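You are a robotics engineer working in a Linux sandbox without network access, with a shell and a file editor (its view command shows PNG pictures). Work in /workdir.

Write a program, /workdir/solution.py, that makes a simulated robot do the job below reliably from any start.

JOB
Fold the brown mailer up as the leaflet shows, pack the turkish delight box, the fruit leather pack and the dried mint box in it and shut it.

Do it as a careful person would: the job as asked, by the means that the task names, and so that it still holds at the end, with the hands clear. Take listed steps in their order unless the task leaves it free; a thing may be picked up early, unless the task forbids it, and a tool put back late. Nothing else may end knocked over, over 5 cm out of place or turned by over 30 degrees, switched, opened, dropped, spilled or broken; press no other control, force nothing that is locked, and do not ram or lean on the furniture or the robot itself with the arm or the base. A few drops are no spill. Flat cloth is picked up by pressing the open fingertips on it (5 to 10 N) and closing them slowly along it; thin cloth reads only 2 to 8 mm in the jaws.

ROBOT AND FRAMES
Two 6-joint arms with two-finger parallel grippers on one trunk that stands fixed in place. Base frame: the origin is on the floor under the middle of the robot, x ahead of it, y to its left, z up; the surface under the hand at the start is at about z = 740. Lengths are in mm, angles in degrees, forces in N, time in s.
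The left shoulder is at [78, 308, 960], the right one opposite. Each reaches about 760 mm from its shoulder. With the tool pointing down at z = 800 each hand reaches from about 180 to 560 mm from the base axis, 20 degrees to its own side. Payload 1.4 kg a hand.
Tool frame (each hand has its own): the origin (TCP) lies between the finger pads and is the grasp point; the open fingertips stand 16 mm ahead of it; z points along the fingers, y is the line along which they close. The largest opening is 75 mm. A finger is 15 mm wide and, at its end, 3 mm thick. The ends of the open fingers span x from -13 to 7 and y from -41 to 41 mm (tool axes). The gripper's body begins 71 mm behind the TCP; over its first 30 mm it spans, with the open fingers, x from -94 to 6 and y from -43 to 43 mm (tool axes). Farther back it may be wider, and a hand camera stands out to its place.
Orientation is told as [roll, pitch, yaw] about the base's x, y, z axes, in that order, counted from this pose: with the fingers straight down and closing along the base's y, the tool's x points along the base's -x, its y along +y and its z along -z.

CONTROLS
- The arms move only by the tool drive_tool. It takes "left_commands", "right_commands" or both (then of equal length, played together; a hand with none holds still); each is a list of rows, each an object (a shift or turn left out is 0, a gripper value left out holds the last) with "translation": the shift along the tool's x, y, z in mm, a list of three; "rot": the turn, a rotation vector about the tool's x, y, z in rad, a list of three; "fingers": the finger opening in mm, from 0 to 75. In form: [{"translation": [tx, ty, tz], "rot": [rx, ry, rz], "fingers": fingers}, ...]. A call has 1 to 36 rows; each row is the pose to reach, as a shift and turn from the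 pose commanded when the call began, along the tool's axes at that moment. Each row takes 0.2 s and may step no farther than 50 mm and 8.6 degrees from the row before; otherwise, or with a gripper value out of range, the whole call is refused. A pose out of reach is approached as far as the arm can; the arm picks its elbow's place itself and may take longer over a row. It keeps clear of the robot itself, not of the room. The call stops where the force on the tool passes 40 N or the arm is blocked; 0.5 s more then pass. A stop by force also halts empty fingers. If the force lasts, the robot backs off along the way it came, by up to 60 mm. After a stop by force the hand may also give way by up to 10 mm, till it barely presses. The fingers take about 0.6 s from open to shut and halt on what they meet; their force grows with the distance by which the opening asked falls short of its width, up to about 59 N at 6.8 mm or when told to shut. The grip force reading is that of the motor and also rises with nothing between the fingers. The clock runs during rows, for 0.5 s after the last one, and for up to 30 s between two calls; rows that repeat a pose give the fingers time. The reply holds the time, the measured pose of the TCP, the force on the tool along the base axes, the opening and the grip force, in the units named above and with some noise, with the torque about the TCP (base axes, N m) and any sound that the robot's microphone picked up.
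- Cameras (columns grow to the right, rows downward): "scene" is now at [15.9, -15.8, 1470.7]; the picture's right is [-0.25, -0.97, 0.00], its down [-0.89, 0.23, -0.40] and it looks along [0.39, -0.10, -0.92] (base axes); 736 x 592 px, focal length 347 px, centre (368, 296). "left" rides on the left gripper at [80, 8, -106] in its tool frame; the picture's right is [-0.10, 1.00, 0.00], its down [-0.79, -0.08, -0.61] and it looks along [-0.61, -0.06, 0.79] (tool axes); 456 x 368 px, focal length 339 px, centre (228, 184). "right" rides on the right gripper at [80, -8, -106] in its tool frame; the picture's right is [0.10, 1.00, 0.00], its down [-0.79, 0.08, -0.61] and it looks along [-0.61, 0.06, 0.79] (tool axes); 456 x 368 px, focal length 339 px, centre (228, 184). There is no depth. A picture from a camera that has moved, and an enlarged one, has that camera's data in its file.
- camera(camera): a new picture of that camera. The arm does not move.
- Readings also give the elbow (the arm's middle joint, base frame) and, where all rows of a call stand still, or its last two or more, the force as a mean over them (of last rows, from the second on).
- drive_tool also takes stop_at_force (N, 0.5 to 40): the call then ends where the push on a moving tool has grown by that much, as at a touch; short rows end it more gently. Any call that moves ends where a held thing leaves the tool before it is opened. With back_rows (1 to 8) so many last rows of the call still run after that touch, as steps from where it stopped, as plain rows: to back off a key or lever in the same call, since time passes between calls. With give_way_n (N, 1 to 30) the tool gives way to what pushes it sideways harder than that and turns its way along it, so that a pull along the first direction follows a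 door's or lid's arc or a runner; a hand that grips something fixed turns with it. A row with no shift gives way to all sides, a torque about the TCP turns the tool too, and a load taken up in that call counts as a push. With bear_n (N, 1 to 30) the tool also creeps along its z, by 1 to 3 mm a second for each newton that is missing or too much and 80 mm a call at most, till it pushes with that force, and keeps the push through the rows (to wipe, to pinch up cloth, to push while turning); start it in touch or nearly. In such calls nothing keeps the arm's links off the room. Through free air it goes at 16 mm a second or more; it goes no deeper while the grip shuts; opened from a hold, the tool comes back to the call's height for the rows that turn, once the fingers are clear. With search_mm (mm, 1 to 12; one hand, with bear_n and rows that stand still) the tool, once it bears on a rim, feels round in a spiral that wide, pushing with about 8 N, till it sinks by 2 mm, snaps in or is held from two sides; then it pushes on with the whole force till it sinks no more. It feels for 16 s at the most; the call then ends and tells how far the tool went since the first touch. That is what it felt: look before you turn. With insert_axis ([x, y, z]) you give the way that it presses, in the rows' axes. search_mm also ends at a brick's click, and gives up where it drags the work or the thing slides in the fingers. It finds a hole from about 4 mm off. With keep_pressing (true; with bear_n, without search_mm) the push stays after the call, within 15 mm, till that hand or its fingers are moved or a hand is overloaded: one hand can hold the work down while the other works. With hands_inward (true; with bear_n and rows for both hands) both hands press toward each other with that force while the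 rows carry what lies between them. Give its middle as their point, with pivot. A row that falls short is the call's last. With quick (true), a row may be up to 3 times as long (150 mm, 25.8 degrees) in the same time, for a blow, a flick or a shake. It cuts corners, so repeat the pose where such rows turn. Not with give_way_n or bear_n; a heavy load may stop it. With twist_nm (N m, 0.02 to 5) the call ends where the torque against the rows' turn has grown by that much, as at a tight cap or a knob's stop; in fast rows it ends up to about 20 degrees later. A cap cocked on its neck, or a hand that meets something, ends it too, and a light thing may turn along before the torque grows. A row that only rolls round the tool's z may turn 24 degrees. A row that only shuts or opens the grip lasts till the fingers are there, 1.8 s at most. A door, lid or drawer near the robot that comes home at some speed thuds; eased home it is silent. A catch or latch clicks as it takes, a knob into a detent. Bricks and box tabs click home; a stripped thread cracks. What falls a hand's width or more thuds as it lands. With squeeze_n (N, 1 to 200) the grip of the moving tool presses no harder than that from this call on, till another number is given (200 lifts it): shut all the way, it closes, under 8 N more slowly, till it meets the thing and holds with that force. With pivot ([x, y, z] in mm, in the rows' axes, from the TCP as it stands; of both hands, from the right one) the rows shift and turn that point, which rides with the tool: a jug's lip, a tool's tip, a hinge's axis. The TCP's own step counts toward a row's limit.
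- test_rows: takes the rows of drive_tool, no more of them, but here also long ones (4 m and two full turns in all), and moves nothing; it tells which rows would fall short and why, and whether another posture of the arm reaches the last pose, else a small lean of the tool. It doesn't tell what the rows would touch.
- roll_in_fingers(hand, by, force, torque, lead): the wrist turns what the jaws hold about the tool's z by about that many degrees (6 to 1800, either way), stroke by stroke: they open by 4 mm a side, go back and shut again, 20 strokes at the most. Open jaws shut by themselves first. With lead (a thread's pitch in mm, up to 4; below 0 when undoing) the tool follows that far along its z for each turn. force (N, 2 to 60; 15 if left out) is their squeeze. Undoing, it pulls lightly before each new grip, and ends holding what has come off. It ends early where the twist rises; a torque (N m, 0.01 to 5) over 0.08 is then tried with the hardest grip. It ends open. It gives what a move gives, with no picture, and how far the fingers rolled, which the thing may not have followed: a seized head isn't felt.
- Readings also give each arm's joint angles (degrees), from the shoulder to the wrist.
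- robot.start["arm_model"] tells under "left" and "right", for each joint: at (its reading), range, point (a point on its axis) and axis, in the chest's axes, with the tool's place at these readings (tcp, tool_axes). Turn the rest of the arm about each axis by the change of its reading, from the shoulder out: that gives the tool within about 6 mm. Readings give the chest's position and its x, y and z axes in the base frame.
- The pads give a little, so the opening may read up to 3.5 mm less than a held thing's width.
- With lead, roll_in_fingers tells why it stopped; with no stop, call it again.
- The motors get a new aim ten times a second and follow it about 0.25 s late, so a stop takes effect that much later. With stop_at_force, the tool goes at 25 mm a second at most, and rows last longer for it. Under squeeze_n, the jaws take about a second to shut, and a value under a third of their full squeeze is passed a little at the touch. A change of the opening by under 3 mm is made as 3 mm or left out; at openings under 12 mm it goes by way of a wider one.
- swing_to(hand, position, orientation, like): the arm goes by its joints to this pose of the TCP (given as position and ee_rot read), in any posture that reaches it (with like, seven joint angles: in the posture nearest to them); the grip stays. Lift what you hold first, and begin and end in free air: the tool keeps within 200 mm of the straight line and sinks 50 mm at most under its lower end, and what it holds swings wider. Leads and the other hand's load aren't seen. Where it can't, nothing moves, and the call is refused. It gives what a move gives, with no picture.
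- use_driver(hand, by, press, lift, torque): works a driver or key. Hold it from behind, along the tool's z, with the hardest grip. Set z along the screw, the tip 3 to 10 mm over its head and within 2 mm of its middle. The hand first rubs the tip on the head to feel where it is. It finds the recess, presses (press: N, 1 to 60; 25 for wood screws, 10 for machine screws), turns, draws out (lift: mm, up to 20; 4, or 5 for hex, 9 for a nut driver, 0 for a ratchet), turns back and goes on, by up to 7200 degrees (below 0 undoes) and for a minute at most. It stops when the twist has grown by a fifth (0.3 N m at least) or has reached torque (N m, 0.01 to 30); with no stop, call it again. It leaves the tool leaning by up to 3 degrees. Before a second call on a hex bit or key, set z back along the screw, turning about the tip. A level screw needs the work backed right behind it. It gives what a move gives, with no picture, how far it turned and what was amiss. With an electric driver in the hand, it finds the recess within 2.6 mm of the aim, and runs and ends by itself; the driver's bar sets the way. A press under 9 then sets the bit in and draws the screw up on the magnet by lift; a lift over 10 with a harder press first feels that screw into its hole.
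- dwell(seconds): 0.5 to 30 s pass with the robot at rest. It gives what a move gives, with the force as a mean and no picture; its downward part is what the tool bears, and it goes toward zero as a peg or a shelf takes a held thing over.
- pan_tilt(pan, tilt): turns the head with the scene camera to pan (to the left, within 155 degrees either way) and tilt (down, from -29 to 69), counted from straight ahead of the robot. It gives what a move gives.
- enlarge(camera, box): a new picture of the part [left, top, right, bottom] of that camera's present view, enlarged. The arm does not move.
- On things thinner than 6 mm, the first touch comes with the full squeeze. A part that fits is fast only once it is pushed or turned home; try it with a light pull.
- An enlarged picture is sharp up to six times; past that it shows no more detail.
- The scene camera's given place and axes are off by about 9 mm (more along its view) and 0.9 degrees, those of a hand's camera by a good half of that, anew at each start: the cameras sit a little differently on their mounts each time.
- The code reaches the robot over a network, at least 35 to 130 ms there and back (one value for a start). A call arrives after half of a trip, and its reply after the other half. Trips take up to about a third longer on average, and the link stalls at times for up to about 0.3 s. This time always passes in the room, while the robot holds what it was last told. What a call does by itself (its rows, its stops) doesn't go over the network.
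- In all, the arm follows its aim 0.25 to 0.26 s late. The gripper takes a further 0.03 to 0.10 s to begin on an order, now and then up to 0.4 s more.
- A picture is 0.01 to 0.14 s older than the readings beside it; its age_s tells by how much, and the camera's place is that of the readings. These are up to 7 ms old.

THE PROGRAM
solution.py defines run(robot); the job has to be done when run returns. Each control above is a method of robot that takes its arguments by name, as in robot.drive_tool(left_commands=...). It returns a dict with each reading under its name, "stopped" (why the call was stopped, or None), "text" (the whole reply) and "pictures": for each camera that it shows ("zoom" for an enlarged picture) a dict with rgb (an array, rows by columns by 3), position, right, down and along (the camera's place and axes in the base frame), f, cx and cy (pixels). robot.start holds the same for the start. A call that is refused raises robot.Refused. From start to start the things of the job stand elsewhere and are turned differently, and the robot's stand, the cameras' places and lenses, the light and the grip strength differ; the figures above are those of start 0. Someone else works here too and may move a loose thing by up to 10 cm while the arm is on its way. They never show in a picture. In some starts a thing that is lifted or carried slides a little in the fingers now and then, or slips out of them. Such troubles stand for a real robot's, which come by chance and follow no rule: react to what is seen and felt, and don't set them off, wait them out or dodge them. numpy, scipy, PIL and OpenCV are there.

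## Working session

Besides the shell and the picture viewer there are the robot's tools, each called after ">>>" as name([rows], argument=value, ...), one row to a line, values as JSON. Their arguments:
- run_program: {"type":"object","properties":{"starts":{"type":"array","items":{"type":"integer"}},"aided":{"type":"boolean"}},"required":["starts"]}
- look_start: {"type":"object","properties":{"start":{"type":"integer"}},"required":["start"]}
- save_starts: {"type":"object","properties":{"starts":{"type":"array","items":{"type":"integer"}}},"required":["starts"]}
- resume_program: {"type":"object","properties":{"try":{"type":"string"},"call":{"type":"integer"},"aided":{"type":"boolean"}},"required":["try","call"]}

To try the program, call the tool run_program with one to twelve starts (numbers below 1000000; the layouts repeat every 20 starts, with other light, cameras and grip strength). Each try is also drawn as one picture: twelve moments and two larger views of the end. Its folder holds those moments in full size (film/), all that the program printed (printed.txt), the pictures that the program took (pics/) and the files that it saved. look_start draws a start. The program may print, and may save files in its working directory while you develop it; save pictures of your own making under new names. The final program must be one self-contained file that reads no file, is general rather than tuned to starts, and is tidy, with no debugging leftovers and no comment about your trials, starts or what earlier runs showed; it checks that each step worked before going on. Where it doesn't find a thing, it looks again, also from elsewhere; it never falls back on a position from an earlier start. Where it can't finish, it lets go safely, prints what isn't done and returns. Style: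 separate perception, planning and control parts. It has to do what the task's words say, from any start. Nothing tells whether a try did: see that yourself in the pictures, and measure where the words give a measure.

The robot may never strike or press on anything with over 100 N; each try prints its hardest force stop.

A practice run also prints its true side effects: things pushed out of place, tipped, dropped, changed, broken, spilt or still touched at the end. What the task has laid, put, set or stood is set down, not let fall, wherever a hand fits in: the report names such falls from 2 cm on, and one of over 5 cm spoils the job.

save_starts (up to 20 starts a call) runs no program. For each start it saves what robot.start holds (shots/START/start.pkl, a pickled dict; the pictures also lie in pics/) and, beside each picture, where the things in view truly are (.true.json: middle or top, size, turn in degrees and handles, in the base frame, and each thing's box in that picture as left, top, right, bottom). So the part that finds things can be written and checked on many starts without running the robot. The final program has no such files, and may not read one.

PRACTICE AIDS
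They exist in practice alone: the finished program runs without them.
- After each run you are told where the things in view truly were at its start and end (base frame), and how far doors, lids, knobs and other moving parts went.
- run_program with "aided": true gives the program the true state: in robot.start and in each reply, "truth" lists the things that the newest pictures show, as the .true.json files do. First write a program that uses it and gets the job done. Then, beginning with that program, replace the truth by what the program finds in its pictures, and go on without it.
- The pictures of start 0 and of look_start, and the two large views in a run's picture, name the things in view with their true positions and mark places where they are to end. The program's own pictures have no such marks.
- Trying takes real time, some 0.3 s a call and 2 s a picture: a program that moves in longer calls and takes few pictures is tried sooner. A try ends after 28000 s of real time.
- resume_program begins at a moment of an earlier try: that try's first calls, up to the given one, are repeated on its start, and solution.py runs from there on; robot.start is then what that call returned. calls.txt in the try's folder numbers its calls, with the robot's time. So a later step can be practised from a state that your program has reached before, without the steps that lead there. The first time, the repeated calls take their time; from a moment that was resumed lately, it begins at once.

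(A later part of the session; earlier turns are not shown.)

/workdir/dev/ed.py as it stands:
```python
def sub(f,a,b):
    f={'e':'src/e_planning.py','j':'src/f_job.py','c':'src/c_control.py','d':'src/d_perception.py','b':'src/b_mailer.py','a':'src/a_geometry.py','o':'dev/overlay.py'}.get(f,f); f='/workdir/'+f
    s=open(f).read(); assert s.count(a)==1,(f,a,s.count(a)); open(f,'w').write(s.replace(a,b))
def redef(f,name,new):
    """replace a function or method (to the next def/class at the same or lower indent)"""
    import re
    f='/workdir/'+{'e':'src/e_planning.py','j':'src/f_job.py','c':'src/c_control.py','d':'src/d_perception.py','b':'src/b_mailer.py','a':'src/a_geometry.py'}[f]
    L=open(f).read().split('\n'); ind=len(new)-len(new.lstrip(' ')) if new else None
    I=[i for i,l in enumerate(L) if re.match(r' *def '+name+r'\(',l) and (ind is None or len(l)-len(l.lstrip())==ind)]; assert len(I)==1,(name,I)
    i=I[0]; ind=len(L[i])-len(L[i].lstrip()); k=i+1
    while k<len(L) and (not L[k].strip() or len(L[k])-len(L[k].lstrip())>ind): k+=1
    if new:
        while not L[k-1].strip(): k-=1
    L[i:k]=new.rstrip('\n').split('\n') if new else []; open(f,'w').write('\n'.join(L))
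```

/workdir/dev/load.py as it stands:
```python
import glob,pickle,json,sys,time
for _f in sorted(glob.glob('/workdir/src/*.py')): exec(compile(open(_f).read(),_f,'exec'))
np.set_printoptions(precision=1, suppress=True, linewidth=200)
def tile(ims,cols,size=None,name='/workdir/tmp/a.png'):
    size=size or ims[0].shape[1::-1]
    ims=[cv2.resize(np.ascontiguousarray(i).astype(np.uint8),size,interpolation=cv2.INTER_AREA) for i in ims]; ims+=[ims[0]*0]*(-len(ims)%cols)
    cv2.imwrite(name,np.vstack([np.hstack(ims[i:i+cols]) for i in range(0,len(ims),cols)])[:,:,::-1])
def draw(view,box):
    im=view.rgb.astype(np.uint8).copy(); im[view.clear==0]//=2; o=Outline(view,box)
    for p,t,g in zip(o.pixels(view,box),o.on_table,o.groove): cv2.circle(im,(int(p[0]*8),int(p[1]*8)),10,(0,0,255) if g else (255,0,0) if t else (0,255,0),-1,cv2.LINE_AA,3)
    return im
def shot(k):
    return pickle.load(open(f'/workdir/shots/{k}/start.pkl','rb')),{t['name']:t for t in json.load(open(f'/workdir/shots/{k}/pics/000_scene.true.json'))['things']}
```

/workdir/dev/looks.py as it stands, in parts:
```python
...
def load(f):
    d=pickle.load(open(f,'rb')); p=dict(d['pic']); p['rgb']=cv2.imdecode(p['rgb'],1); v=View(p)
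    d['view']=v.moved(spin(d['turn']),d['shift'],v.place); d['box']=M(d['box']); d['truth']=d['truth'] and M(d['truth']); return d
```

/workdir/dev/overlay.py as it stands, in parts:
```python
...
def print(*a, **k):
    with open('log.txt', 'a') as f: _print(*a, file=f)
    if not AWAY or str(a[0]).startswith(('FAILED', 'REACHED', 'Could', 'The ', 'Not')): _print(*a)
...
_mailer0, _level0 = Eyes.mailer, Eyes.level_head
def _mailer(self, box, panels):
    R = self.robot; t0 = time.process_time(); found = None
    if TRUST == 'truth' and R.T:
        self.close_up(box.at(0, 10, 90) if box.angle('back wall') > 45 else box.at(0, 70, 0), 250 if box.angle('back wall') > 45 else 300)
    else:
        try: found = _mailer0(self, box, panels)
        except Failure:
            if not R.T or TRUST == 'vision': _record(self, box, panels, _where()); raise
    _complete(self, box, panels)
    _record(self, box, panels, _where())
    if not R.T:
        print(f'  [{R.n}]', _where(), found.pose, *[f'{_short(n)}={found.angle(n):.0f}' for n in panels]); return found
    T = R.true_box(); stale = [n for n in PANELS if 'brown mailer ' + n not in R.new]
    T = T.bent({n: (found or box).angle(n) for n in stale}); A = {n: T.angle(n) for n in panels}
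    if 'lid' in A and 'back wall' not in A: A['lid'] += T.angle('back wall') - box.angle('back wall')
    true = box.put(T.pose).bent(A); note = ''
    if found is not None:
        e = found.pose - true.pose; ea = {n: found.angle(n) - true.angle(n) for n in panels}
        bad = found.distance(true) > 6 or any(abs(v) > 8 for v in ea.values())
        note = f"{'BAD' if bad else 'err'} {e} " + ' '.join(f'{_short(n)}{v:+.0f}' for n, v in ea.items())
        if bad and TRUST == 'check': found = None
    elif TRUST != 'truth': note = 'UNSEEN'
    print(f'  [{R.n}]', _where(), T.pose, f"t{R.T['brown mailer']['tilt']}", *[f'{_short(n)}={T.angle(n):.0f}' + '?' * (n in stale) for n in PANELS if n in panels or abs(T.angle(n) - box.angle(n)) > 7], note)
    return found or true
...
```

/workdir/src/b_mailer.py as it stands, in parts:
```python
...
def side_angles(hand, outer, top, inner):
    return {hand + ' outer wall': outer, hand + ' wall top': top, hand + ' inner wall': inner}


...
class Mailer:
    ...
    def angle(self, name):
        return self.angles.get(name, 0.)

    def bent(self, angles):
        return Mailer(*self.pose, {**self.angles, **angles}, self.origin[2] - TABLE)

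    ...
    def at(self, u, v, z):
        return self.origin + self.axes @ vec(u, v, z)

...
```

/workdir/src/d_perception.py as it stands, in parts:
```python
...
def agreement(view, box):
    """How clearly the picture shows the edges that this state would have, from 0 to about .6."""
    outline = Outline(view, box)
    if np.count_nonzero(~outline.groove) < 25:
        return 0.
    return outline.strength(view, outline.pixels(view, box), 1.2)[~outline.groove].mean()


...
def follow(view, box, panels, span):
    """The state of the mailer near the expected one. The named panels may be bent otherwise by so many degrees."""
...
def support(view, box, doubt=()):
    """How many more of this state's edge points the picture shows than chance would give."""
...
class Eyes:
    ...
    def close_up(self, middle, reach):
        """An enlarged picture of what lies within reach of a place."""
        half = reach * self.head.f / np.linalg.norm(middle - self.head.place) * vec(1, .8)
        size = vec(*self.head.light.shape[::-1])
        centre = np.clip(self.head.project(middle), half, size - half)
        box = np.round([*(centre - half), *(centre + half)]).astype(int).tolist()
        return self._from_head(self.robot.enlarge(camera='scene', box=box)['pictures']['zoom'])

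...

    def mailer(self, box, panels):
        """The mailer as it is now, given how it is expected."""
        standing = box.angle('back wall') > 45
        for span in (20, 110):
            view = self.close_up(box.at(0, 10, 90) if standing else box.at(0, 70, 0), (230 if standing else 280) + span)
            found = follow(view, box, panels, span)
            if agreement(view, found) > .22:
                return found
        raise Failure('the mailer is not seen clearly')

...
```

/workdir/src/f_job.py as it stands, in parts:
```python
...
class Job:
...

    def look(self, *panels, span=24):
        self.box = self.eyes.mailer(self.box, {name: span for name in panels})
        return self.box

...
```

```bash
cd /workdir; cat src/e_planning.py; sed -n 60,235p src/c_control.py
```

```text
# ================================================================== planning

TRUNK = 150.                                            # the robot's own front
PARKED = vec(-15, -20, 95, 70, 90, 0)                   # joint angles that leave the head camera a free view
# Places of the mailer (x, y, yaw) that the arms can serve, the handiest first:
FRONT_POSES = (362, -80, -90), (362, 80, -90), (390, -100, -90), (425, -120, -90), (362, 150, -90)
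SIDE_POSES = (350, 0, -90), (372, 0, -90), (335, 0, -90), (340, 90, -90), (320, -40, -92)
LID_POSE = 385, 0, -90
Places = namedtuple('Places', 'front sides lid')


class Grasp(namedtuple('Grasp', 'hand panel point slant flip')):
    """A pinch on a panel: the point, the slant from square to the crease, and the side that the hand's camera is on."""

    def way(self, box, grip=0, down=0., back=0.):
        along = turn(UP, self.slant) @ -PANELS[self.panel].out
        rot = box.place(self.panel)[0] @ tool_axes(along, self.flip * cross(UP, along))
        return Way(box.on(self.panel, (*self.point, 0)) - back * rot[:, 2], rot, grip, -down * UP)

    def outward(self, box):
        return box.place(self.panel)[0] @ PANELS[self.panel].out


def grasp_for(hand, purpose):
    panel, (u, v), slant, flip = {
        'front wall': ('front wall', (30, -107), 25, -1),
        'anchor': ('front wall', (46, -101), 47, -1),
        'front ear': (hand + ' front ear', (122, -97), -84, 1),
        'back ear': (hand + ' back ear', (120, 85), -17, 1),
        'low back wall': (hand + ' back ear', (122, 92), 9, 1),
        'high back wall': (hand + ' back ear', (122, 92), 45, 1),
        'side': (hand + ' inner wall', (205, 0), -15, 1),
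        'wing': (hand + ' lid wing', (118, 188), 45, 1),
        'flap': ('tuck flap', (30, 270), -38, 1)}[purpose]
    s = SIDE[hand]
    return Grasp(hand, panel, (s * u, v), s * slant, s * flip)


def parked(linkage):
    return Way(*linkage.forward(PARKED)[:2], 75)


def upright(box, hand, out=0., back=0.):
    """The tool closing along u, leaned toward its own side and toward the robot."""
    return box.tool(cos(back) * vec(-SIDE[hand] * sin(out), 0, -cos(out)) + vec(0, sin(back), 0), (0, -1, 0))


def stand_by(box, hand):
    return box.way((SIDE[hand] * 235, -20, 170), upright(box, hand, 35))


def hull(way):
    return way.tip + HULL @ way.rot.T


def lever_way(box, hand, place, finger, rock, grip, force=(0, 0, 0), both=False):
    """The open hand astride the front wall, rocked toward the lid, with its outer (1) or inner (-1) finger at a place."""
    rot = box.axes @ turn((-1, 0, 0), rock) @ tool_axes(-UP, (SIDE[hand], 0, 0))
    point = vec(0, 37 * finger * np.sign(-rot[:, 1] @ box.axes[:, 1]), 0)
    return Way(box.at(*place) - rot @ point, rot, grip, box.axes @ vec(*force), point * (not both))


def pin_way(box, hand, place, lean, height=0., down=0.):
    """The shut fingers on the base."""
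    rot = upright(box, hand, *lean)
    return Way(box.at(SIDE[hand] * place[0], place[1], CARD) - height * rot[:, 2], rot, 0, -down * UP)


def lift_ways(grasp, box):
    """To raise the front wall from a little off the table to 80 degrees with the outer finger: ways to come near, enter and rise.

    At first the finger pushes toward the crease, so that the edge does not slip on it."""
    rest, end = box.angle(grasp.panel), box.bent({grasp.panel: 80})
    normal, first = end.place(grasp.panel)[0][:, 2], min(14, 65 * sin(rest) - 4)

    def way(angle, depth, gap, off=0., radial=0., square=0.):
        bent = box.bent({grasp.panel: angle})
        finger = bent.on(grasp.panel, (grasp.point[0], -121.5, -CARD / 2)) - depth * grasp.outward(end) - off * normal
        return Way(finger + gap / 2 * normal, grasp.way(end).rot, gap, square * bent.place(grasp.panel)[0][:, 2] - radial * grasp.outward(bent))
    return ([way(rest, first - 70, 52), way(rest, first - 25, 52, 9)], [way(rest, first, 52, 9), way(rest, first, 52)],
            [way(a, np.interp(a, (20, 60), (first, 14.5)), np.interp(a, (30, 70), (52, 20)), 0, np.interp(a, (40, 75), (4, 1)), min(3.7, (a - rest) / 4))
             for a in np.linspace(rest, 80, 13)])


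def scoop_ways(grasp, box, bent, depth, gap, clear):
    """To get one finger under an edge that stands off the table, and close on the panel while bending it up.

    Gives the ways to come near, to enter and to close, and the grasp that results."""
    end, out = grasp.way(bent, down=4), grasp.outward(bent)
    normal, along = bent.place(grasp.panel)[0][:, 2], end.rot[:, 2]
    under = box.on(grasp.panel, vec(*grasp.point, 0) + depth * PANELS[grasp.panel].out) - depth * out - (CARD / 2 + clear) * normal
    short = max(0, (TABLE + 3 - under[2]) / out[2])
    under, end = under + short * out, end._replace(tip=end.tip + short * out)
    touch = under + (clear + 4) * normal

    def way(finger, grip, force=(0, 0, 0)):
        return Way(finger + normal * grip / 2, end.rot, grip, force)
    return ([way(under - 45 * along + 25 * UP, gap), way(under - 28 * along, gap)],
            [way(under - 14 * along, gap), way(under, gap, 2 * along * (short > 0))],
            [way(touch, gap - 2 * clear - 8), way(touch + .1 * (end.tip - touch), 10), way(touch + .3 * (end.tip - touch), 0), end],
            grasp._replace(point=tuple(vec(*grasp.point) + short * PANELS[grasp.panel].out[:2])))


def side_bent(box, hand, outer, inner):
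    """The side when it is led by its inner wall: the middle one of its three creases gives little."""
    return box.bent(side_angles(hand, outer, 2 + .1 * inner, inner))


def inward(box, hand, angle):
    """The direction in which an outer wall rises at this angle."""
    return box.axes @ vec(-SIDE[hand] * sin(angle), 0, cos(angle))


def roll_ways(box, hand):
    """To stand a creased side up between the fingers and roll its inner wall down: ways to come near, raise, and squeeze."""
    s, rest = SIDE[hand], box.angle(hand + ' outer wall')

    def way(finger, lean, back, grip, push=(0, 0, 0)):
        rot = box.tool(-cos(back) * vec(s * cos(lean), 0, sin(lean)) + vec(0, sin(back), 0), (0, -1, 0))
        return Way(finger + grip / 2 * inward(box, hand, lean), rot, grip, push)

    def outer_finger(angle, height, lean, back, grip, push=0., off=0.):
        finger = box.at(s * (93.4 + height * cos(angle)), 32, CARD / 2 + height * sin(angle)) - (CARD / 2 + off) * inward(box, hand, angle)
        return way(finger, lean, back, grip, push * inward(box, hand, angle))

    def inner_finger(out, up, lean):
        finger = box.at(s * (93.4 + 72 * cos(rest) + out), 32, CARD / 2 + 72 * sin(rest) + up)
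        return way(finger - 66 * inward(box, hand, lean), lean, 34, 66)
    raised = [outer_finger(a, 50, max(30, a - 25), 30 + 10 * (a - rest) / (90 - rest), 50, 1.5 * (a - rest) / 40)
              for a in np.linspace(rest + 12, 90, 6)]
    return ([inner_finger(30, 100, 50), inner_finger(25, 48, 50)],
            [inner_finger(-10, 42, 38), outer_finger(rest + 8, 50, 30, 30, 54, off=3), *raised],
            [outer_finger(90, 42, 78, 44, 45, 1), outer_finger(90, 32, 88, 50, 38, 1),
             outer_finger(90, 32, 90, 50, 10), outer_finger(90, 32, 90, 50, 10)._replace(grip=0)])


def wing_way(box, hand, out, front, rear, along=178, push=0.):
    """The fingers so far outside a wing's crease, and so far before and behind the lid."""
    s, rot = SIDE[hand], box.place('lid')[0]
    return Way(box.on('lid', (s * (81.7 + out), along, (front - rear) / 2)), rot @ tool_axes((-s * cos(35), -sin(35), 0), (0, 1, 0)),
               front + rear, -s * push * rot[:, 0])


def corner_way(box, hand, lid, flap, wider=0., lift=0., squeezed=False):
    """The hand astride the corner of lid and flap, with the force that holds them at these angles. The rear finger may stand off."""
    s, reach, bent = SIDE[hand], 42, box.bent({'lid': lid, 'tuck flap': flap})
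    lid_axes, flap_axes = bent.place('lid')[0], bent.place('tuck flap')[0]
    rear, front = bent.on('lid', (s * 5, 231.8 - reach, -CARD / 2)), bent.on('tuck flap', (s * 5, 231.8 + reach, -CARD / 2))
    across = unit(rear - front)
    if across[2] < -sin(10):
        across = cos(10) * box.axes[:, 1] - sin(10) * UP
    width = (rear - front) @ lid_axes[:, 2] / (across @ lid_axes[:, 2])
    down, out = cross(across, box.axes[:, 0]), s * box.axes[:, 0]
    lid_torque = 6 * (lid - max(box.angle('lid'), sprung_back(lid)))
    if squeezed:
        force = lid_torque / 110 * lid_axes[:, 2] - 4.5 * lid_axes[:, 1]
    else:
        press = 5 * (flap - max(box.angle('tuck flap'), sprung_back(flap))) / reach
        force = press * flap_axes[:, 2] - (press * (reach + 110 * cos(flap)) - lid_torque) / (110 * sin(flap)) * flap_axes[:, 1]
    return Way(front + (width + wider) / 2 * across - lift * down, tool_axes(cos(25) * down - sin(25) * out, out), width + wider, force)


def lid_way(box, hand, lid, back, grip, press=0., lift=0.):
    """The rear finger on the lid, with the tool leaned toward the robot."""
    s, bent = SIDE[hand], box.bent({'lid': lid})
    rot = turn(box.axes[:, 0], back) @ box.tool((-s * sin(25), 0, -cos(25)), (s, 0, 0))
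    across = rot[:, 1] * np.sign(rot[:, 1] @ box.axes[:, 1])
    return Way(bent.on('lid', (s * 5, 190, -CARD / 2)) - grip / 2 * across + lift * UP, rot, grip, press * bent.place('lid')[0][:, 2])


def footprint(box):
    return [box.on(name, panel.outline) for name, panel in PANELS.items()]


def room_for(table, box):
    """How far the flat blank stays from what stands on the table."""
    return table.free(box.at(0, 0, 0) + RIM_POINT @ box.axes.T)


def work_places(table):
    """Where the mailer is to lie while its front wall, its sides and its lid are folded."""
    def best(poses, front):
        def merit(box):
            support = table.inside([box.at(u, front, 0) for u in (-70, 70)])
            return min(0, support - 15) + min(0, room_for(table, box) - 30)
        return max((Mailer(*pose) for pose in poses), key=merit)
    return Places(best(FRONT_POSES, -130), best(SIDE_POSES, -57), Mailer(*LID_POSE))


def busy_area(table, blank, places):
    """For each cell of the table, how far it lies from where the blank and the hands that fold it will be."""
    swept = drag_route(table, blank, places.front) + drag_route(table, places.front, places.sides)
    beside = [[box.at(u, v, 0) for u in (-270, 270) for v in (-150, 120)] for box in (places.sides, places.lid)]
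    return distance_to(covered([outline for box in swept for outline in footprint(box)] + beside))


def reachable(linkage, table, way, margin=6):
    points = hull(way)
    return linkage.margin(way.tip, way.rot) > margin and points[:, 0].min() > TRUNK + 25 and table.free(points) > 5


def item_way(pose, lean, height=0., grip=75, down=0.):
    """The hand across an item, with its camera toward the item's yaw."""
    along = vec(cos(pose[2]), sin(pose[2]), 0)
    return Way(vec(*pose[:2], TABLE + height), tool_axes(sin(lean) * along - cos(lean) * UP, along), grip, -down * UP)


def item_grasp(linkage, table, pose):
    """The pose and the least lean with which an item can be taken, or None."""
    options = [(vec(*pose[:2], pose[2] + flip), lean) for flip in (0, 180) for lean in range(-28, 9, 4)]
    options = [(abs(lean) - .2 * min(30, linkage.margin(*item_way(turned, lean)[:2])), turned, lean) for turned, lean in options
               if all(reachable(linkage, table, item_way(turned, lean, height)) for height in (0, 70))]
    return min(options, key=lambda option: option[0])[1:] if options else None


def finger_room(item, pose, others):
    """The free gap beside an item where the fingers come down."""
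    side = vec(-sin(pose[2]), cos(pose[2]), 0)
    spots = vec(*pose[:2], 0) + np.array([d * side + a * cross(side, UP) for d in (-item.size[1] / 2, item.size[1] / 2) for a in (-22, 0, 22)])
    return min([100.] + [-inside(other[:4], spots).max() for other in others])


def resting_place(linkage, table, busy, others, item, lean):
    """A free place for an item out of the way of the folding, from which it is easy to take again."""
    s, options = SIDE[linkage.hand], []
    for x, y, yaw in itertools.product(range(240, 640, 20), range(200, 540, 20), (-60, -30, 0, 30, 90, 150, 180)):
        pose = vec(x, -s * y, -s * yaw)
        corners = block(item._replace(size=item.size + (20, 50, 0)), pose)
        room = min([table.inside(corners), table.free(corners) - 20] + [-inside(other[:4], np.vstack([corners, corners.mean(0)])).max() for other in others]
                   + [-inside(corners[:4], other).max() for other in others])
        if room > 10:
            clear = sample(busy, cells(corners)).min()
            options.append((min(clear, 35) - .03 * np.hypot(x - 400, y - 380) - .02 * abs(yaw - 90), pose))
    for _, pose in sorted(options, key=lambda option: -option[0]):
        if all(reachable(linkage, table, item_way(pose, lean, height), 10) for height in (0, 70)):
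            return pose
    raise Failure('there is no room to put the %s aside' % item.name)


def pressing(linkage, place, down=0., drag=np.zeros(3)):
    """The shut fingers on a place, leaned a little toward their own shoulder, with the camera out to the side."""
    out = unit((place - linkage.shoulder) * (1, 1, 0))
    return Way(place, tool_axes(.15 * out - UP, 2 * SIDE[linkage.hand] * cross(out, UP) - out), 0, drag - down * UP)


def drag_route(table, box, goal):
    """The states through which the blank slides to its goal, straight or round a corner, keeping off what stands there."""
    routes = [box.towards(goal, 8)] + [box.towards(via, 6) + via.towards(goal, 4) for via in (
        goal.put((x, *goal.pose[1:])) for x in (min(box.pose[0], goal.pose[0]), goal.pose[0] - 50))]
    return max(routes, key=lambda route: min(25, *[room_for(table, state) for state in route[1:]]))


def drag_points(linkages, table, route):
    """Where the hands press on the blank to slide it along a route: both if they can, else the nearer one alone."""
    def awkwardness(hand, place):
        way = pressing(linkages[hand], place)
        try:
            rot = linkages[hand].forward(linkages[hand].solve(way))[1]
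        except Failure:
            return np.inf
        return np.linalg.norm(spin_of(rot.T @ way.rot)) + 1000 * (table.inside(place) < 25) + max(0, TRUNK + 70 - hull(way)[:, 0].min())
    spots = [(u, 0, CARD) for u in (-190, -125, -50, 50, 125, 190)] + [(u, v, CARD) for u in (-60, 60) for v in (90, 180)]
    cost = {(hand, spot): max(awkwardness(hand, state.at(*spot)) for state in route[::2]) for hand in HANDS for spot in spots}
    pairs = [(cost['left', a] + cost['right', b] + .05 * np.linalg.norm(vec(*a) + b - (0, 100, 0)), {'left': a, 'right': b})
             for a in spots for b in spots if min((state.at(*a) - state.at(*b))[1] for state in route) > 225]
    if pairs and min(pair[0] for pair in pairs) < 60:
        return min(pairs, key=lambda pair: pair[0])[1]
    hand = 'right' if route[0].origin[1] < 0 else 'left'
    return {hand: min(spots, key=lambda spot: cost[hand, spot] + .1 * np.hypot(spot[0], spot[1] - 60))}


def sighting_ways(linkage, table, box, count=9):
    """Poses from which a hand's camera sees the flat blank, as unlike in their joint angles as can be."""
    s, options = SIDE[linkage.hand], []
    for tilt, heading, roll in itertools.product((5, 25, 45, 62), range(0, 360, 30), range(0, 360, 30)):
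        rot = tool_axes((sin(tilt) * cos(heading), sin(tilt) * sin(heading), -cos(tilt)), (cos(roll), sin(roll), 0))
        sight = rot @ vec(-.61, .06 * s, .79)
        for distance in (270, 330, 390) if sight[2] < -.7 else ():
            way = Way(box.at(s * 20, 40, 0) - distance * sight - rot @ vec(80, -8 * s, -122), rot, 75)
            points = hull(way)
            if points[:, 2].min() > TABLE + 60 and points[:, 0].min() > TRUNK + 45 and table.free(points) > 40 and reachable(linkage, table, way, 10):
                options.append((linkage.inverse(way.tip, rot) * (2, 2, 1.5, 1, 1, .5), way))
                break
    if not options:
        raise Failure('the %s hand finds no place to look at the mailer from' % linkage.hand)
    chosen = [min(options, key=lambda option: np.linalg.norm(option[0] - np.mean([o[0] for o in options], 0)))]
    while len(chosen) < count:
        chosen.append(max(options, key=lambda option: min(np.linalg.norm(option[0] - c[0]) for c in chosen)))
    tour = [chosen.pop(0)]
    while chosen:
        tour.append(chosen.pop(int(np.argmin([np.linalg.norm(c[0] - tour[-1][0]) for c in chosen]))))
    return [way for _, way in tour]
        rot = np.column_stack([x, cross(z, x), z])
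        tip = wrist - rot @ WRIST
        axes = (self.shoulder, s * UP), (lift, across), (elbow, across), (pitch, across), (wrist, s * unrolled), (wrist, s * z)
        return tip, rot, np.column_stack([cross(axis, tip + rot @ point - on) / 1000 for on, axis in axes])

    def margin(self, tip, rot):
        """How far the joints stay from their limits."""
        q = self.inverse(tip, rot)
        return -90. if q is None else min((q - JOINT_RANGE[:, 0]).min(), (JOINT_RANGE[:, 1] - q).min())

    def solve(self, way):
        """The motor angles for a way, with the tool leaned outward or inward as little as is needed to get there."""
        across = cross(way.tip - self.shoulder, UP)
        for lean in sorted(np.arange(-30, 60, .5), key=abs):
            rot = turn(across, lean) @ way.rot
            if self.margin(way.tip, rot) >= 3:
                return self.inverse(way.tip, rot)
        raise Failure('%s is out of reach of the %s hand' % (np.round(way.tip), self.hand))


class Arms:
    """Moves the tips along paths, aiming off by what friction, sag and the wanted force bend the soft joints."""

    def __init__(self, robot):
        self.robot, self.reading, self.sounds = robot, robot.start, ''
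        self.nominal = {hand: Linkage(hand) for hand in HANDS}
        self.linkage = dict(self.nominal)
        self.trim = {hand: np.zeros(6) for hand in HANDS}
        self.drift = {hand: np.zeros(6) for hand in HANDS}
        self.command = {hand: self.told_pose(hand) for hand in HANDS}
        self.goal = {hand: Way(*self.pose(hand), self.width(hand), np.zeros(3), np.zeros(3)) for hand in HANDS}

    def told_pose(self, hand):
        rot = Rotation.from_euler('xyz', self.reading[hand + '_ee_rot'], degrees=True).as_matrix() @ POINTING_DOWN
        return np.array(self.reading[hand + '_position']) + rot @ TIP, rot

    def motors(self, hand):
        angles = self.nominal[hand].inverse(*self.told_pose(hand))
        return np.delete(self.reading[hand + '_joint angles'], 2) if angles is None else angles

    def joints(self, hand):
        return self.motors(hand) - JOINT_PLAY * self.drift[hand] / JOINT_FRICTION

    def pose(self, hand):
        return self.linkage[hand].forward(self.joints(hand))[:2]

    def width(self, hand):
        return float(np.clip(self.reading[hand + '_gripper_width'], 0, 75))

    def recalibrate(self, hand, errors):
        angles = self.linkage[hand].solve(self.goal[hand])
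        self.linkage[hand] = Linkage(hand, errors)
        tip, rot, _ = self.linkage[hand].forward(angles)
        self.goal[hand] = self.goal[hand]._replace(tip=tip, rot=rot)

    def settle(self, hand):
        """In free air: from now on aim off by as much as the hand has come to rest off its goal."""
        self.trim[hand] = np.clip(self.trim[hand] + self.linkage[hand].solve(self.goal[hand]) - self.joints(hand), -3, 3)

    def catch_up(self, *hands):
        """Lead hands that drag something on by as much as they trail their goals."""
        goals = {hand: self.goal[hand].tip for hand in hands}
        for _ in range(2):
            self.move({hand: [self.goal[hand]._replace(tip=self.goal[hand].tip + np.clip(goals[hand] - self.pose(hand)[0], -25, 25) * (1, 1, 0))]
                       for hand in hands}, step=8, rest=1)

    def wait(self, seconds):
        self._take(self.robot.dwell(seconds=seconds))

    def swing(self, hand, *ways, start=None):
        """A path through these ways along which the joints turn evenly and the hand does not dip."""
        def lowest(tip, rot):
            return (tip + HULL @ rot.T)[:, 2].min()
        path, a, linkage = [], start or self.goal[hand], self.linkage[hand]
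        for b in ways:
            q0, q1 = linkage.solve(a), linkage.solve(b)
            floor = min(lowest(a.tip, a.rot), lowest(b.tip, b.rot))
            count = int(np.abs(q1 - q0).max() / 10) + 1
            for t in np.arange(1, count) / count:
                tip, rot, _ = linkage.forward(q0 + t * (q1 - q0))
                path.append(Way(tip + max(0, floor - lowest(tip, rot)) * UP, rot, b.grip))
            path.append(b)
            a = b
        return path

    def move(self, paths, step=35, rest=0, **options):
        """Play {hand: [Way, ...]} at up to step mm a row, then rest for so many rows."""
        steps = {hand: self._steps(hand, path, step) for hand, path in paths.items()}
        count = max(len(s) for s in steps.values()) + rest
        steps = {hand: s + s[-1:] * (count - len(s)) for hand, s in steps.items()}
        self.sounds = ''
        for _ in range(6):
            steps, why = self._play(steps, options)
            if not steps:
                return
            if 'left the tool' not in why and 'out of reach' not in why:
                break
            options = {}
        for hand in HANDS:
            self.goal[hand] = Way(*self.pose(hand), self.goal[hand].grip, np.zeros(3), np.zeros(3))
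        raise Failure(why)

    def _steps(self, hand, path, step):
        steps, a = [], self.goal[hand]
        for b in path:
            b = Way(vec(*b.tip), a.rot if b.rot is None else b.rot, a.grip if b.grip is None else b.grip, vec(*b.force), vec(*b.point))
            twist = spin_of(a.rot.T @ b.rot)
            count = int(np.ceil(max(1, np.linalg.norm(b.tip - a.tip) / step, np.linalg.norm(b.force - a.force) / (1 + step / 6),
                                    np.linalg.norm(twist) / min(7, 2 + step / 3), abs(b.grip - a.grip) / 25)))
            for t in np.arange(1, count + 1) / count:
                steps.append(Way(a.tip + t * (b.tip - a.tip), a.rot @ spin(t * twist), a.grip + t * (b.grip - a.grip),
                                 a.force + t * (b.force - a.force), a.point + t * (b.point - a.point)))
            a = b
        return steps

    def _aims(self, hand, steps):
        """For each row: the pose to command, the way that it serves, and the allowance for friction."""
        linkage = self.linkage[hand]
        aims, drift, before, (tip0, rot0) = [], self.drift[hand], linkage.solve(self.goal[hand]), self.command[hand]
        for way in steps:
            q = linkage.solve(way)
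            drift = np.clip(drift + 3 * (q - before), -JOINT_FRICTION, JOINT_FRICTION)
            before = q
            jacobian = linkage.forward(q, way.point)[2]
            bend = jacobian.T @ way.force / JOINT_STIFFNESS
            bend = np.degrees(bend) * min(1, LONGEST_LEAD / (1000 * np.linalg.norm(jacobian @ bend) + 1e-6))
            q = q + drift * (1 + JOINT_PLAY / JOINT_FRICTION) + self.trim[hand] + bend
            tip, rot, _ = self.nominal[hand].forward(np.clip(q, JOINT_RANGE[:, 0] - [0, 0, 6, 0, 0, 0], JOINT_RANGE[:, 1]))
            twist = spin_of(rot0.T @ rot)
            count = int(np.ceil(max(1, np.linalg.norm(tip - tip0) / 46, np.linalg.norm(twist) / 8.3)))
            aims += [(tip0 + t * (tip - tip0), rot0 @ spin(t * twist), way, drift) for t in np.arange(1, count + 1) / count]
            tip0, rot0 = tip, rot
        return aims

    def _play(self, steps, options):
        """Drive through the steps. After a stop, return those that are left, for both hands."""
        aims = {hand: self._aims(hand, s) for hand, s in steps.items()}
        count = max(len(a) for a in aims.values())
        aims = {hand: a + a[-1:] * (count - len(a)) for hand, a in aims.items()}
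        for first in range(0, count, 36):
            rows = {}
            for hand, a in aims.items():
                tip0, rot0 = self.command[hand]
                rows[hand + '_commands'] = [
                    {'translation': (rot0.T @ (tip - rot @ TIP - tip0) + TIP).tolist(),
                     'rot': np.radians(spin_of(rot0.T @ rot)).tolist(), 'fingers': float(np.clip(way.grip, 0, 75))}
                    for tip, rot, way, _ in a[first:first + 36]]
            self._take(self.robot.drive_tool(**rows, **options))
            short = re.findall(r'((left|right) hand out of reach.*)', self.reading['text'])
            why = self.reading['stopped'] or ' '.join(line for line, _ in short)
            last = min([count - first, 36] + [int(row) for row in re.findall(r'row (\d+)', why)]) + first - 1
            for hand, a in aims.items():
                tip, rot, self.goal[hand], self.drift[hand] = a[last]
                self.command[hand] = tip, rot
            if self.reading['stopped']:
                self.command = {hand: self.told_pose(hand) for hand in HANDS}
            else:
                for _, hand in short:
                    self._stay(hand)
            if why:
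                rest = slice(min(last + 1, count - 1), None)
                return {hand: [a[2] for a in aims[hand][rest]] if hand in aims else [self.goal[hand]] for hand in HANDS}, why
        return None, None

    def _stay(self, hand):
        """Make the measured pose the commanded one, when that is no longer known."""
        self.command[hand] = self.told_pose(hand)
        try:
            self._take(self.robot.swing_to(hand=hand, position=list(self.reading[hand + '_position']),
                                           orientation=list(self.reading[hand + '_ee_rot']), like=list(self.reading[hand + '_joint angles'])))
        except self.robot.Refused:
            pass

    def _take(self, reading):
        self.reading = reading
        self.sounds += ' '.join(re.findall('heard:.*', reading['text']))
```

```bash
cd /workdir; grep -h -A1 'left the tool' runs/097_start*/log.txt | cut -c1-200 | head -30; echo; grep -c 'left the tool' runs/09*/log.txt runs/10*/log.txt; cat dev/evalv.py; cat dev/looks.py
```

```text
   STOP 65 clear_table:1457 stopped in row 3 (left hand): the held thing left the tool; the commanded pose is now the measured one
Could not put the things aside: the turkish delight box has slipped out of the fingers.
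--
   STOP 451 travel:1246<pack:1476 stopped in row 27 (left hand): the held thing left the tool; the commanded pose is now the measured one
  [453] pack:1477 [353.2  -2.1 -89.8] t0 lwt=81 liw=99 rwt=80 riw=100 err [-0.2  2.3 -0.6] 
--
   STOP 585 shut_lid:1790 stopped in row 17 (right hand): the held thing left the tool; the commanded pose is now the measured one
  [589] shut_lid:1794 [342.2   5.9 -93.8] t0 lid=86? lwt=80 rbe=90 rwt=79 BAD [39.  -1.6 -0.3] lid+0
--
   STOP 71 travel:1246<clear_table:1458 stopped in row 9 (left hand): the held thing left the tool; the commanded pose is now the measured one
Could not put the things aside: the fruit leather pack has slipped out of the fingers.
--
   STOP 564 shut_lid:1788 stopped in row 2 (right hand): the held thing left the tool; the commanded pose is now the measured one
   STOP 567 shut_lid:1790 stopped in row 10 (right hand): the held thing left the tool; the commanded pose is now the measured one
  [571] shut_lid:1794 [323.6  -2.1 -90.6] t0 lid=86? lwt=80 liw=99 BAD [31.4 -1.6 -2.2] lid+0

runs/094_start0/log.txt:0
runs/094_start14/log.txt:0
runs/094_start19/log.txt:0
runs/094_start2/log.txt:0
runs/094_start5/log.txt:0
runs/095_start14/log.txt:0
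runs/096_start14/log.txt:0
runs/097_start0/log.txt:3
runs/097_start19/log.txt:0
runs/097_start2/log.txt:0
runs/097_start5/log.txt:3
runs/097_start7/log.txt:0
runs/098_start0/log.txt:0
runs/099_start7/log.txt:0
runs/100_start0/log.txt:1
runs/101_start0/log.txt:2
runs/102_start7/log.txt:0
runs/103_start0/log.txt:0
# evalv.py glob mode : mode 0 as recorded, 1 perturbed priors, 2 retry (full range)
exec(open('/workdir/dev/looks.py').read())
from multiprocessing import Pool
cv2.setNumThreads(1)
def short(n): return {'front wall': 'F', 'back wall': 'B', 'lid': 'lid', 'tuck flap': 'tuck'}.get(n) or ''.join(w[0] for w in n.split())
mode=int(sys.argv[2])
def one(f):
    d=pickle.load(open(f,'rb'))
    if d['truth'] is None or d['tilt']>4 or len(d['panels'])>6 or (not d['panels'] and (len(sys.argv)<4 or not any(d['box'][1][3].values()))): return
    d=load(f); T,box,P=d['truth'],d['box'],dict(d['panels']); rng=np.random.default_rng(int(f[-8:-4]))
    fresh=[n for n in P if n in d['fresh']]
    if box.distance(T)>25: box=box.put(T.pose)
    span=20
    if mode==1: box=box.put(T.pose+rng.uniform(-1,1,3)*(10,10,3)).bent({n:T.angle(n)+rng.uniform(-.7,.7)*P[n] for n in fresh})
    if mode==2: span=110; box=box.put(T.pose+rng.uniform(-1,1,3)*(60,60,12)).bent({n:rng.uniform(0,90) for n in fresh}); P={n:120 if n in fresh else P[n] for n in P}
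    t=time.process_time(); F=follow(d['view'],box,P,span); t=time.process_time()-t
    tr={n:T.angle(n)+(T.angle('back wall')-box.angle('back wall') if n=='lid' and 'back wall' not in P and 'back wall' in d['fresh'] else T.angle(n.replace('inner wall','wall top'))-box.angle(n.replace('inner wall','wall top')) if 'inner' in n else 0) for n in fresh}
    return f[-32:].split('runs/')[-1].replace('_start','/').replace('look','').replace('.pkl',''),d['tag'].split(':')[0],F.pose-T.pose,{n:(tr[n],F.angle(n)-tr[n]) for n in fresh},agreement(d['view'],F),t
if __name__=='__main__':
    R=[r for r in Pool(2).map(one,sorted(f for g in sys.argv[1].split() for f in glob.glob('/workdir/runs/'+g+'/look*.pkl')),1) if r]
    E={}
    for f,tag,e,a,g,t in R:
        for n,(v,x) in a.items(): E.setdefault(short(n).lstrip('lr') if n!='lid' else n,[]).append(x)
        if np.abs(e).max()>3.5 or any(abs(x)>6 for _,x in a.values()) or g<.25: print(f,tag,e,*[f'{short(n)}={v:.0f}{x:+.0f}' for n,(v,x) in a.items()],f'{g:.2f}')
    print(len(R),'pose rms',np.sqrt(np.mean([r[2]**2 for r in R],0)),'agree',np.percentile([r[4] for r in R],[0,5,50]).round(2).tolist(),'t',round(max(r[5] for r in R),1),*[f'{n}:{np.median(x):+.1f}±{np.median(np.abs(x-np.median(x)))*1.5:.1f}({len(x)})' for n,x in E.items()])
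exec(open('/workdir/dev/load.py').read())
def M(e): return Mailer(*e[1])
def load(f):
    d=pickle.load(open(f,'rb')); p=dict(d['pic']); p['rgb']=cv2.imdecode(p['rgb'],1); v=View(p)
    d['view']=v.moved(spin(d['turn']),d['shift'],v.place); d['box']=M(d['box']); d['truth']=d['truth'] and M(d['truth']); return d
```

```bash
cd /workdir; sed -n '/^13 /,/^16 /p' runs/097_start0/log.txt | cut -c1-170; sed -n '/^1 /,/^2 /p' runs/097_start5/log.txt | cut -c1-170;  sed -n 60,70p runs/097_start0/calls.txt | cut -c1-150; sed -n 446,453p runs/097_start0/calls.txt | cut -c1-150
```

```text
13 pack the turkish delight box t=915
  [431] unhold:1345<pack:1468 [354.2  -1.  -89.8] t0 F=88? lwt=81 liw=99 rwt=80 riw=100 err [ 0.4  1.4 -0.3] F+0
  [438] pack:1477 [354.2  -1.  -89.8] t0 lwt=81 liw=99 rwt=80 riw=100 err [ 0.5  1.5 -0.3] 
14 pack the fruit leather pack t=955
   STOP 451 travel:1246<pack:1476 stopped in row 27 (left hand): the held thing left the tool; the commanded pose is now the measured one
  [453] pack:1477 [353.2  -2.1 -89.8] t0 lwt=81 liw=99 rwt=80 riw=100 err [-0.2  2.3 -0.6] 
Could not pack the fruit leather pack: the fruit leather pack has slipped out of the fingers.
  [464] take_stock:1238 [353.2  -2.1 -89.8] t0 b=0? F=88? B=89? lid=1? tuck=0 lfe=90 lbe=90 llw=1 low=90 lwt=81 liw=99 rfe=90 rbe=98? rlw=1 row=90 rwt=80 riw=97? BAD [-0.
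  [476] pack:1477 [353.2  -2.1 -89.8] t0 lwt=81 rwt=80 err [-0.5  1.7 -0.6] 
15 pack the dried mint box t=1037
  [490] pack:1477 [353.2  -2.1 -89.8] t0 lwt=81 rwt=80 err [-0.4  1.6 -0.6] 
16 fold the left wing t=1070
1 put the things aside t=14
   STOP 71 travel:1246<clear_table:1458 stopped in row 9 (left hand): the held thing left the tool; the commanded pose is now the measured one
Could not put the things aside: the fruit leather pack has slipped out of the fingers.
2 slide the blank within reach t=164
60 86.5 s camera
61 87.6 s drive_tool
62 87.6 s camera
63 90.1 s drive_tool
64 93.9 s drive_tool
65 97.0 s drive_tool
66 97.9 s drive_tool
67 104.3 s drive_tool
68 105.5 s drive_tool
69 106.7 s drive_tool
70 108.1 s drive_tool
446 961.6 s drive_tool
447 961.6 s camera
448 964.1 s drive_tool
449 967.9 s drive_tool
450 969.1 s drive_tool
451 975.9 s drive_tool
452 976.7 s drive_tool
453 976.7 s enlarge
```

```bash
cd /workdir; cat > tmp/e1.py <<'EOF'
exec(open('/workdir/dev/ed.py').read())
sub('d', '''    def mailer(self, box, panels):
        """The mailer as it is now, given how it is expected."""
        standing = box.angle('back wall') > 45
        for span in (20, 110):
            view = self.close_up(box.at(0, 10, 90) if standing else box.at(0, 70, 0), (230 if standing else 280) + span)
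            found = follow(view, box, panels, span)
''', '''    def mailer(self, box, panels, rivals=()):
        """The mailer as it is now, given how it is expected and how else it might be."""
        standing = box.angle('back wall') > 45
        for span in (20, 110):
            view = self.close_up(box.at(0, 10, 90) if standing else box.at(0, 70, 0), (230 if standing else 280) + span)
            found = max((follow(view, state, panels, span) for state in (box, *rivals)), key=lambda state: support(view, state))
''')
sub('o', 'def _mailer(self, box, panels):', 'def _mailer(self, box, panels, rivals=()):')
sub('o', 'try: found = _mailer0(self, box, panels)', 'try: found = _mailer0(self, box, panels, rivals)')
sub('j', '''    def look(self, *panels, span=24):
        self.box = self.eyes.mailer(self.box, {name: span for name in panels})
''', '''    def look(self, *panels, span=24, otherwise=()):
        self.box = self.eyes.mailer(self.box, {name: span for name in panels}, [self.box.bent(bend) for bend in otherwise])
''')
EOF
python3 tmp/e1.py; cat dev/load.py | head -20; grep -h 'shut_lid\|lock_side' runs/097_start{0,5,7}/log.txt runs/{098,099,100,101,102,103}*/log.txt | grep '\[.*\] \(shut_lid\|lock_side\)' | cut -c1-150
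```

```text
import glob,pickle,json,sys,time
for _f in sorted(glob.glob('/workdir/src/*.py')): exec(compile(open(_f).read(),_f,'exec'))
np.set_printoptions(precision=1, suppress=True, linewidth=200)
def tile(ims,cols,size=None,name='/workdir/tmp/a.png'):
    size=size or ims[0].shape[1::-1]
    ims=[cv2.resize(np.ascontiguousarray(i).astype(np.uint8),size,interpolation=cv2.INTER_AREA) for i in ims]; ims+=[ims[0]*0]*(-len(ims)%cols)
    cv2.imwrite(name,np.vstack([np.hstack(ims[i:i+cols]) for i in range(0,len(ims),cols)])[:,:,::-1])
def draw(view,box):
    im=view.rgb.astype(np.uint8).copy(); im[view.clear==0]//=2; o=Outline(view,box)
    for p,t,g in zip(o.pixels(view,box),o.on_table,o.groove): cv2.circle(im,(int(p[0]*8),int(p[1]*8)),10,(0,0,255) if g else (255,0,0) if t else (0,255,0),-1,cv2.LINE_AA,3)
    return im
def shot(k):
    return pickle.load(open(f'/workdir/shots/{k}/start.pkl','rb')),{t['name']:t for t in json.load(open(f'/workdir/shots/{k}/pics/000_scene.true.json'))['things']}
  [394] lock_side:1717 [364.2  -6.  -90.8] t0 lid=-2? row=90 rwt=80 riw=100 err [ 0.5  0.9 -0.7] row-0 lid+0
  [427] lock_side:1717 [354.2  -2.  -89.8] t0 lid=-1 low=89? liw=99 rwt=80 riw=100 err [ 0.6  1.4 -0. ] low+0 lid+1
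  [571] shut_lid:1778 [390.2  -4.9 -90.8] t0 lid=5? tuck=62? lwt=80 rbe=90 rwt=80 err [-0.   0.8 -0.8] lid+0 tuck+0
  [589] shut_lid:1794 [342.2   5.9 -93.8] t0 lid=86? lwt=80 rbe=90 rwt=79 BAD [39.  -1.6 -0.3] lid+0
  [327] lock_side:1717 [339.9   5.5 -90.6] t0 lid=19? rbe=72 row=52 rwt=35 riw=65 BAD [-2.5  0.2 -0.1] row+20 lid+0
  [359] lock_side:1717 [340.9   5.5 -91.6] t0 lid=-1? row=90 err [ 0.9 -1.2  0.8] row+0 lid+0
  [391] lock_side:1717 [343.8   2.4 -91.6] t0 lid=-1 low=105? err [ 2.7 -1.3  0.2] low+0 lid+1
  [432] lock_side:1717 [351.7   1.2 -90.6] t0 lid=-1 low=89? liw=98 rfe=90 err [-0.1 -1.5  0.3] low+0 lid+1
  [552] shut_lid:1778 [381.6  -5.7 -90.6] t0 lid=1? tuck=66? lwt=81 liw=99 rfe=90 err [-4.7 -0.9  0.2] lid+0 tuck+0
  [571] shut_lid:1794 [323.6  -2.1 -90.6] t0 lid=86? lwt=80 liw=99 BAD [31.4 -1.6 -2.2] lid+0
  [310] lock_side:1717 [336.1  -4.1 -80.9] t38 lid=-1? rfe=81 rbe=72 row=50 rwt=37 riw=69 UNSEEN
  [575] shut_lid:1772 [390.2  -4.9 -90.8] t0 lid=5? tuck=60? lwt=80 rbe=90 rwt=80 
  [577] shut_lid:1774 [390.2  -4.9 -90.8] t0 lwt=80 rbe=90 rwt=80 
  [605] shut_lid:1788 [400.2  -3.9 -91.8] t0 lid=90? lwt=80 rbe=90 rwt=79 
  [334] lock_side:1711 [343.    3.9 -88.9] t0 lid=-2? row=90 rwt=81 riw=99 
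  [571] shut_lid:1772 [390.2  -4.9 -90.8] t0 lid=1 tuck=63 lwt=80 rwt=80 err [-0.   0.7 -0.8] lid+4 tuck-1
  [573] shut_lid:1774 [390.2  -4.9 -90.8] t0 lwt=80 rwt=80 err [-0.   0.8 -0.7] 
  [589] shut_lid:1788 [342.2   8.9 -95.8] t0 lid=12 tuck=58 lwt=80 rwt=79 BAD [40.8  2.  -0.6] lid+77
  [309] lock_side:1711 [345.    3.9 -88.9] t0 lid=-1? row=90 rwt=80 riw=99 err [ 0.2  0.1 -0.1] row-0 lid+0
  [571] shut_lid:1772 [390.2  -4.9 -90.8] t0 lid=1 tuck=63 lwt=80 rwt=80 err [ 0.   0.7 -0.7] lid+4 tuck-1
  [573] shut_lid:1774 [390.2  -4.9 -90.8] t0 lwt=80 rwt=80 err [ 0.   0.7 -0.7] 
  [588] shut_lid:1788 [399.2  -2.9 -92.8] t0 lid=91 lwt=80 rwt=79 err [-2.5  0.9 -0.6] lid+0
```

```bash
cd /workdir; cat > tmp/riv.py <<'EOF'
exec(open('/workdir/dev/looks.py').read())
def test(f, P, rivals):
    d=load('/workdir/runs/'+f+'.pkl'); v,box,T=d['view'],d['box'],d['truth']
    print(f, 'true', T.pose, {n: round(T.angle(n)) for n in P}, 'belief', box.pose)
    for span in (20,110):
        for b in ({},*rivals):
            t=time.process_time(); F=follow(v,box.bent(b),P,span)
            print('   ',span, F.pose-T.pose, [round(F.angle(n)) for n in P], f'sup {support(v,F):.0f} agr {agreement(v,F):.2f} t {time.process_time()-t:.1f}')
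lid=[{'lid':a,'tuck flap':62} for a in (12,38,64)]
for f in ('097_start0/look0589','097_start5/look0571','101_start0/look0589','103_start0/look0588'): test(f,{'lid':14},lid)
for f,h in (('097_start5/look0327','right'),('097_start5/look0359','right'),('097_start5/look0391','left'),('097_start5/look0432','left'),('097_start0/look0394','right')): test(f,{h+' outer wall':14},[side_angles(h,52,35,65)])
EOF
ls runs/097_start0/look058* runs/097_start5/look057* runs/101_start0/look* runs/103_start0/look*; python3 tmp/riv.py
```

```text
runs/097_start0/look0589.pkl
runs/097_start5/look0571.pkl
runs/101_start0/look0570.pkl
runs/101_start0/look0571.pkl
runs/101_start0/look0573.pkl
runs/101_start0/look0589.pkl
runs/103_start0/look0570.pkl
runs/103_start0/look0571.pkl
runs/103_start0/look0573.pkl
runs/103_start0/look0588.pkl
097_start0/look0589 true [342.2   5.9 -93.8] {'lid': 1} belief [390.3  -4.2 -91.6]
    20 [39.  -1.6 -0.3] [86] sup 70 agr 0.37 t 0.4
    20 [27.8 -0.8 -0.5] [24] sup 76 agr 0.42 t 0.6
    20 [37.8 -1.6 -0.5] [32] sup 66 agr 0.43 t 0.3
    20 [38.4 -1.6 -0.5] [56] sup 75 agr 0.41 t 0.4
    110 [ 0.4  1.4 -0.5] [91] sup 84 agr 0.49 t 2.9
    110 [-6.5  1.5 -0.4] [13] sup 103 agr 0.50 t 3.3
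    110 [ 0.4  1.  -0.6] [37] sup 92 agr 0.53 t 2.5
    110 [-0.   2.2  0.3] [61] sup 56 agr 0.44 t 2.8
097_start5/look0571 true [323.6  -2.1 -90.6] {'lid': 1} belief [376.9  -6.  -90.5]
    20 [30.9 -1.3 -2. ] [91] sup 46 agr 0.33 t 0.5
    20 [29.9 -0.9 -1.2] [13] sup 42 agr 0.30 t 0.5
    20 [30.8 -1.3 -1.8] [35] sup 62 agr 0.41 t 0.3
    20 [30.2 -0.9 -1.6] [61] sup 53 agr 0.36 t 0.3
    110 [22.4 -2.7 -1.8] [79] sup 67 agr 0.39 t 2.9
    110 [-28.    0.1   0.5] [10] sup 116 agr 0.48 t 3.2
    110 [ 0.7 -0.7  0.4] [22] sup 109 agr 0.55 t 2.8
    110 [20.5  0.4  0.7] [56] sup 89 agr 0.44 t 2.9
101_start0/look0589 true [342.2   8.9 -95.8] {'lid': 12} belief [390.2  -4.1 -91.5]
    20 [40.7  1.5 -0.4] [85] sup 63 agr 0.35 t 0.4
    20 [38.1  0.2 -0.1] [26] sup 60 agr 0.39 t 0.6
    20 [47.7  1.4 -0.6] [36] sup 60 agr 0.40 t 0.3
    20 [40.4  0.3 -0.4] [77] sup 67 agr 0.40 t 0.3
    110 [-0.1  3.7 -0.5] [91] sup 83 agr 0.48 t 3.0
    110 [-0.2  1.8 -0.5] [14] sup 129 agr 0.58 t 3.4
    110 [-0.1  4.1 -0.4] [36] sup 92 agr 0.47 t 2.8
    110 [-0.   4.  -0.4] [59] sup 68 agr 0.44 t 2.8
103_start0/look0588 true [399.2  -2.9 -92.8] {'lid': 91} belief [390.3  -4.2 -91.5]
    20 [-2.7  1.  -0.6] [83] sup 119 agr 0.57 t 0.5
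    20 [-2.1  0.9 -0.6] [13] sup 90 agr 0.49 t 0.6
    20 [-2.4  0.8 -0.6] [46] sup 90 agr 0.52 t 0.3
    20 [-3.5 -0.4 -0.2] [61] sup 78 agr 0.53 t 0.3
    110 [-2.8 -1.4 -0.5] [83] sup 115 agr 0.53 t 3.3
    110 [-1.3  0.   0.2] [13] sup 98 agr 0.49 t 3.5
    110 [-2.5  0.9 -0.8] [45] sup 92 agr 0.52 t 2.9
    110 [-3.1 -0.6  0.2] [63] sup 82 agr 0.57 t 2.9
097_start5/look0327 true [339.9   5.5 -90.6] {'right outer wall': 52} belief [342.6   1.  -88.7]
    20 [0.3 1.6 0.8] [91] sup 75 agr 0.38 t 0.8
    20 [ 0.1 -0.6  0.7] [52] sup 105 agr 0.43 t 0.8
    110 [0.3 1.8 0.8] [99] sup 74 agr 0.37 t 5.1
    110 [1.4 0.1 1.2] [51] sup 87 agr 0.38 t 5.4
097_start5/look0359 true [340.9   5.5 -91.6] {'right outer wall': 90} belief [340.2   3.7 -90.2]
    20 [ 0.8 -0.7  0.8] [96] sup 169 agr 0.59 t 0.8
    20 [ 0.9 -1.   0.8] [41] sup 153 agr 0.50 t 0.8
    110 [ 0.8 -0.7  0.8] [96] sup 168 agr 0.59 t 5.1
    110 [ 1.  -1.8  0.8] [50] sup 152 agr 0.51 t 5.5
097_start5/look0391 true [343.8   2.4 -91.6] {'left outer wall': 0} belief [345.1   0.4 -90.9]
    20 [ 3.7  0.1 -0.5] [102] sup 101 agr 0.39 t 0.6
    20 [ 3.4 -0.9 -0.2] [52] sup 97 agr 0.40 t 0.5
    110 [ 8.8 -2.1  1.4] [104] sup 72 agr 0.33 t 3.2
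    110 [ 3.7  1.8 -0.9] [55] sup 103 agr 0.42 t 3.5
097_start5/look0432 true [351.7   1.2 -90.6] {'left outer wall': 50} belief [350.7   1.4 -90.1]
    20 [-0.  -1.5  0.2] [96] sup 161 agr 0.60 t 0.6
    20 [-0.1 -1.4  0.3] [44] sup 149 agr 0.52 t 0.6
    110 [-0.  -1.5  0.3] [89] sup 165 agr 0.65 t 3.4
    110 [-0.  -1.4  0.3] [44] sup 149 agr 0.52 t 3.6
097_start0/look0394 true [364.2  -6.  -90.8] {'right outer wall': 90} belief [361.8  -1.7 -91.7]
    20 [ 2.   0.7 -0.3] [97] sup 185 agr 0.50 t 0.9
    20 [ 1.9  0.4 -0.2] [43] sup 164 agr 0.43 t 0.9
    110 [ 2.   0.8 -0.3] [97] sup 184 agr 0.50 t 5.5
    110 [ 1.9  0.4 -0.2] [54] sup 162 agr 0.45 t 5.6
```

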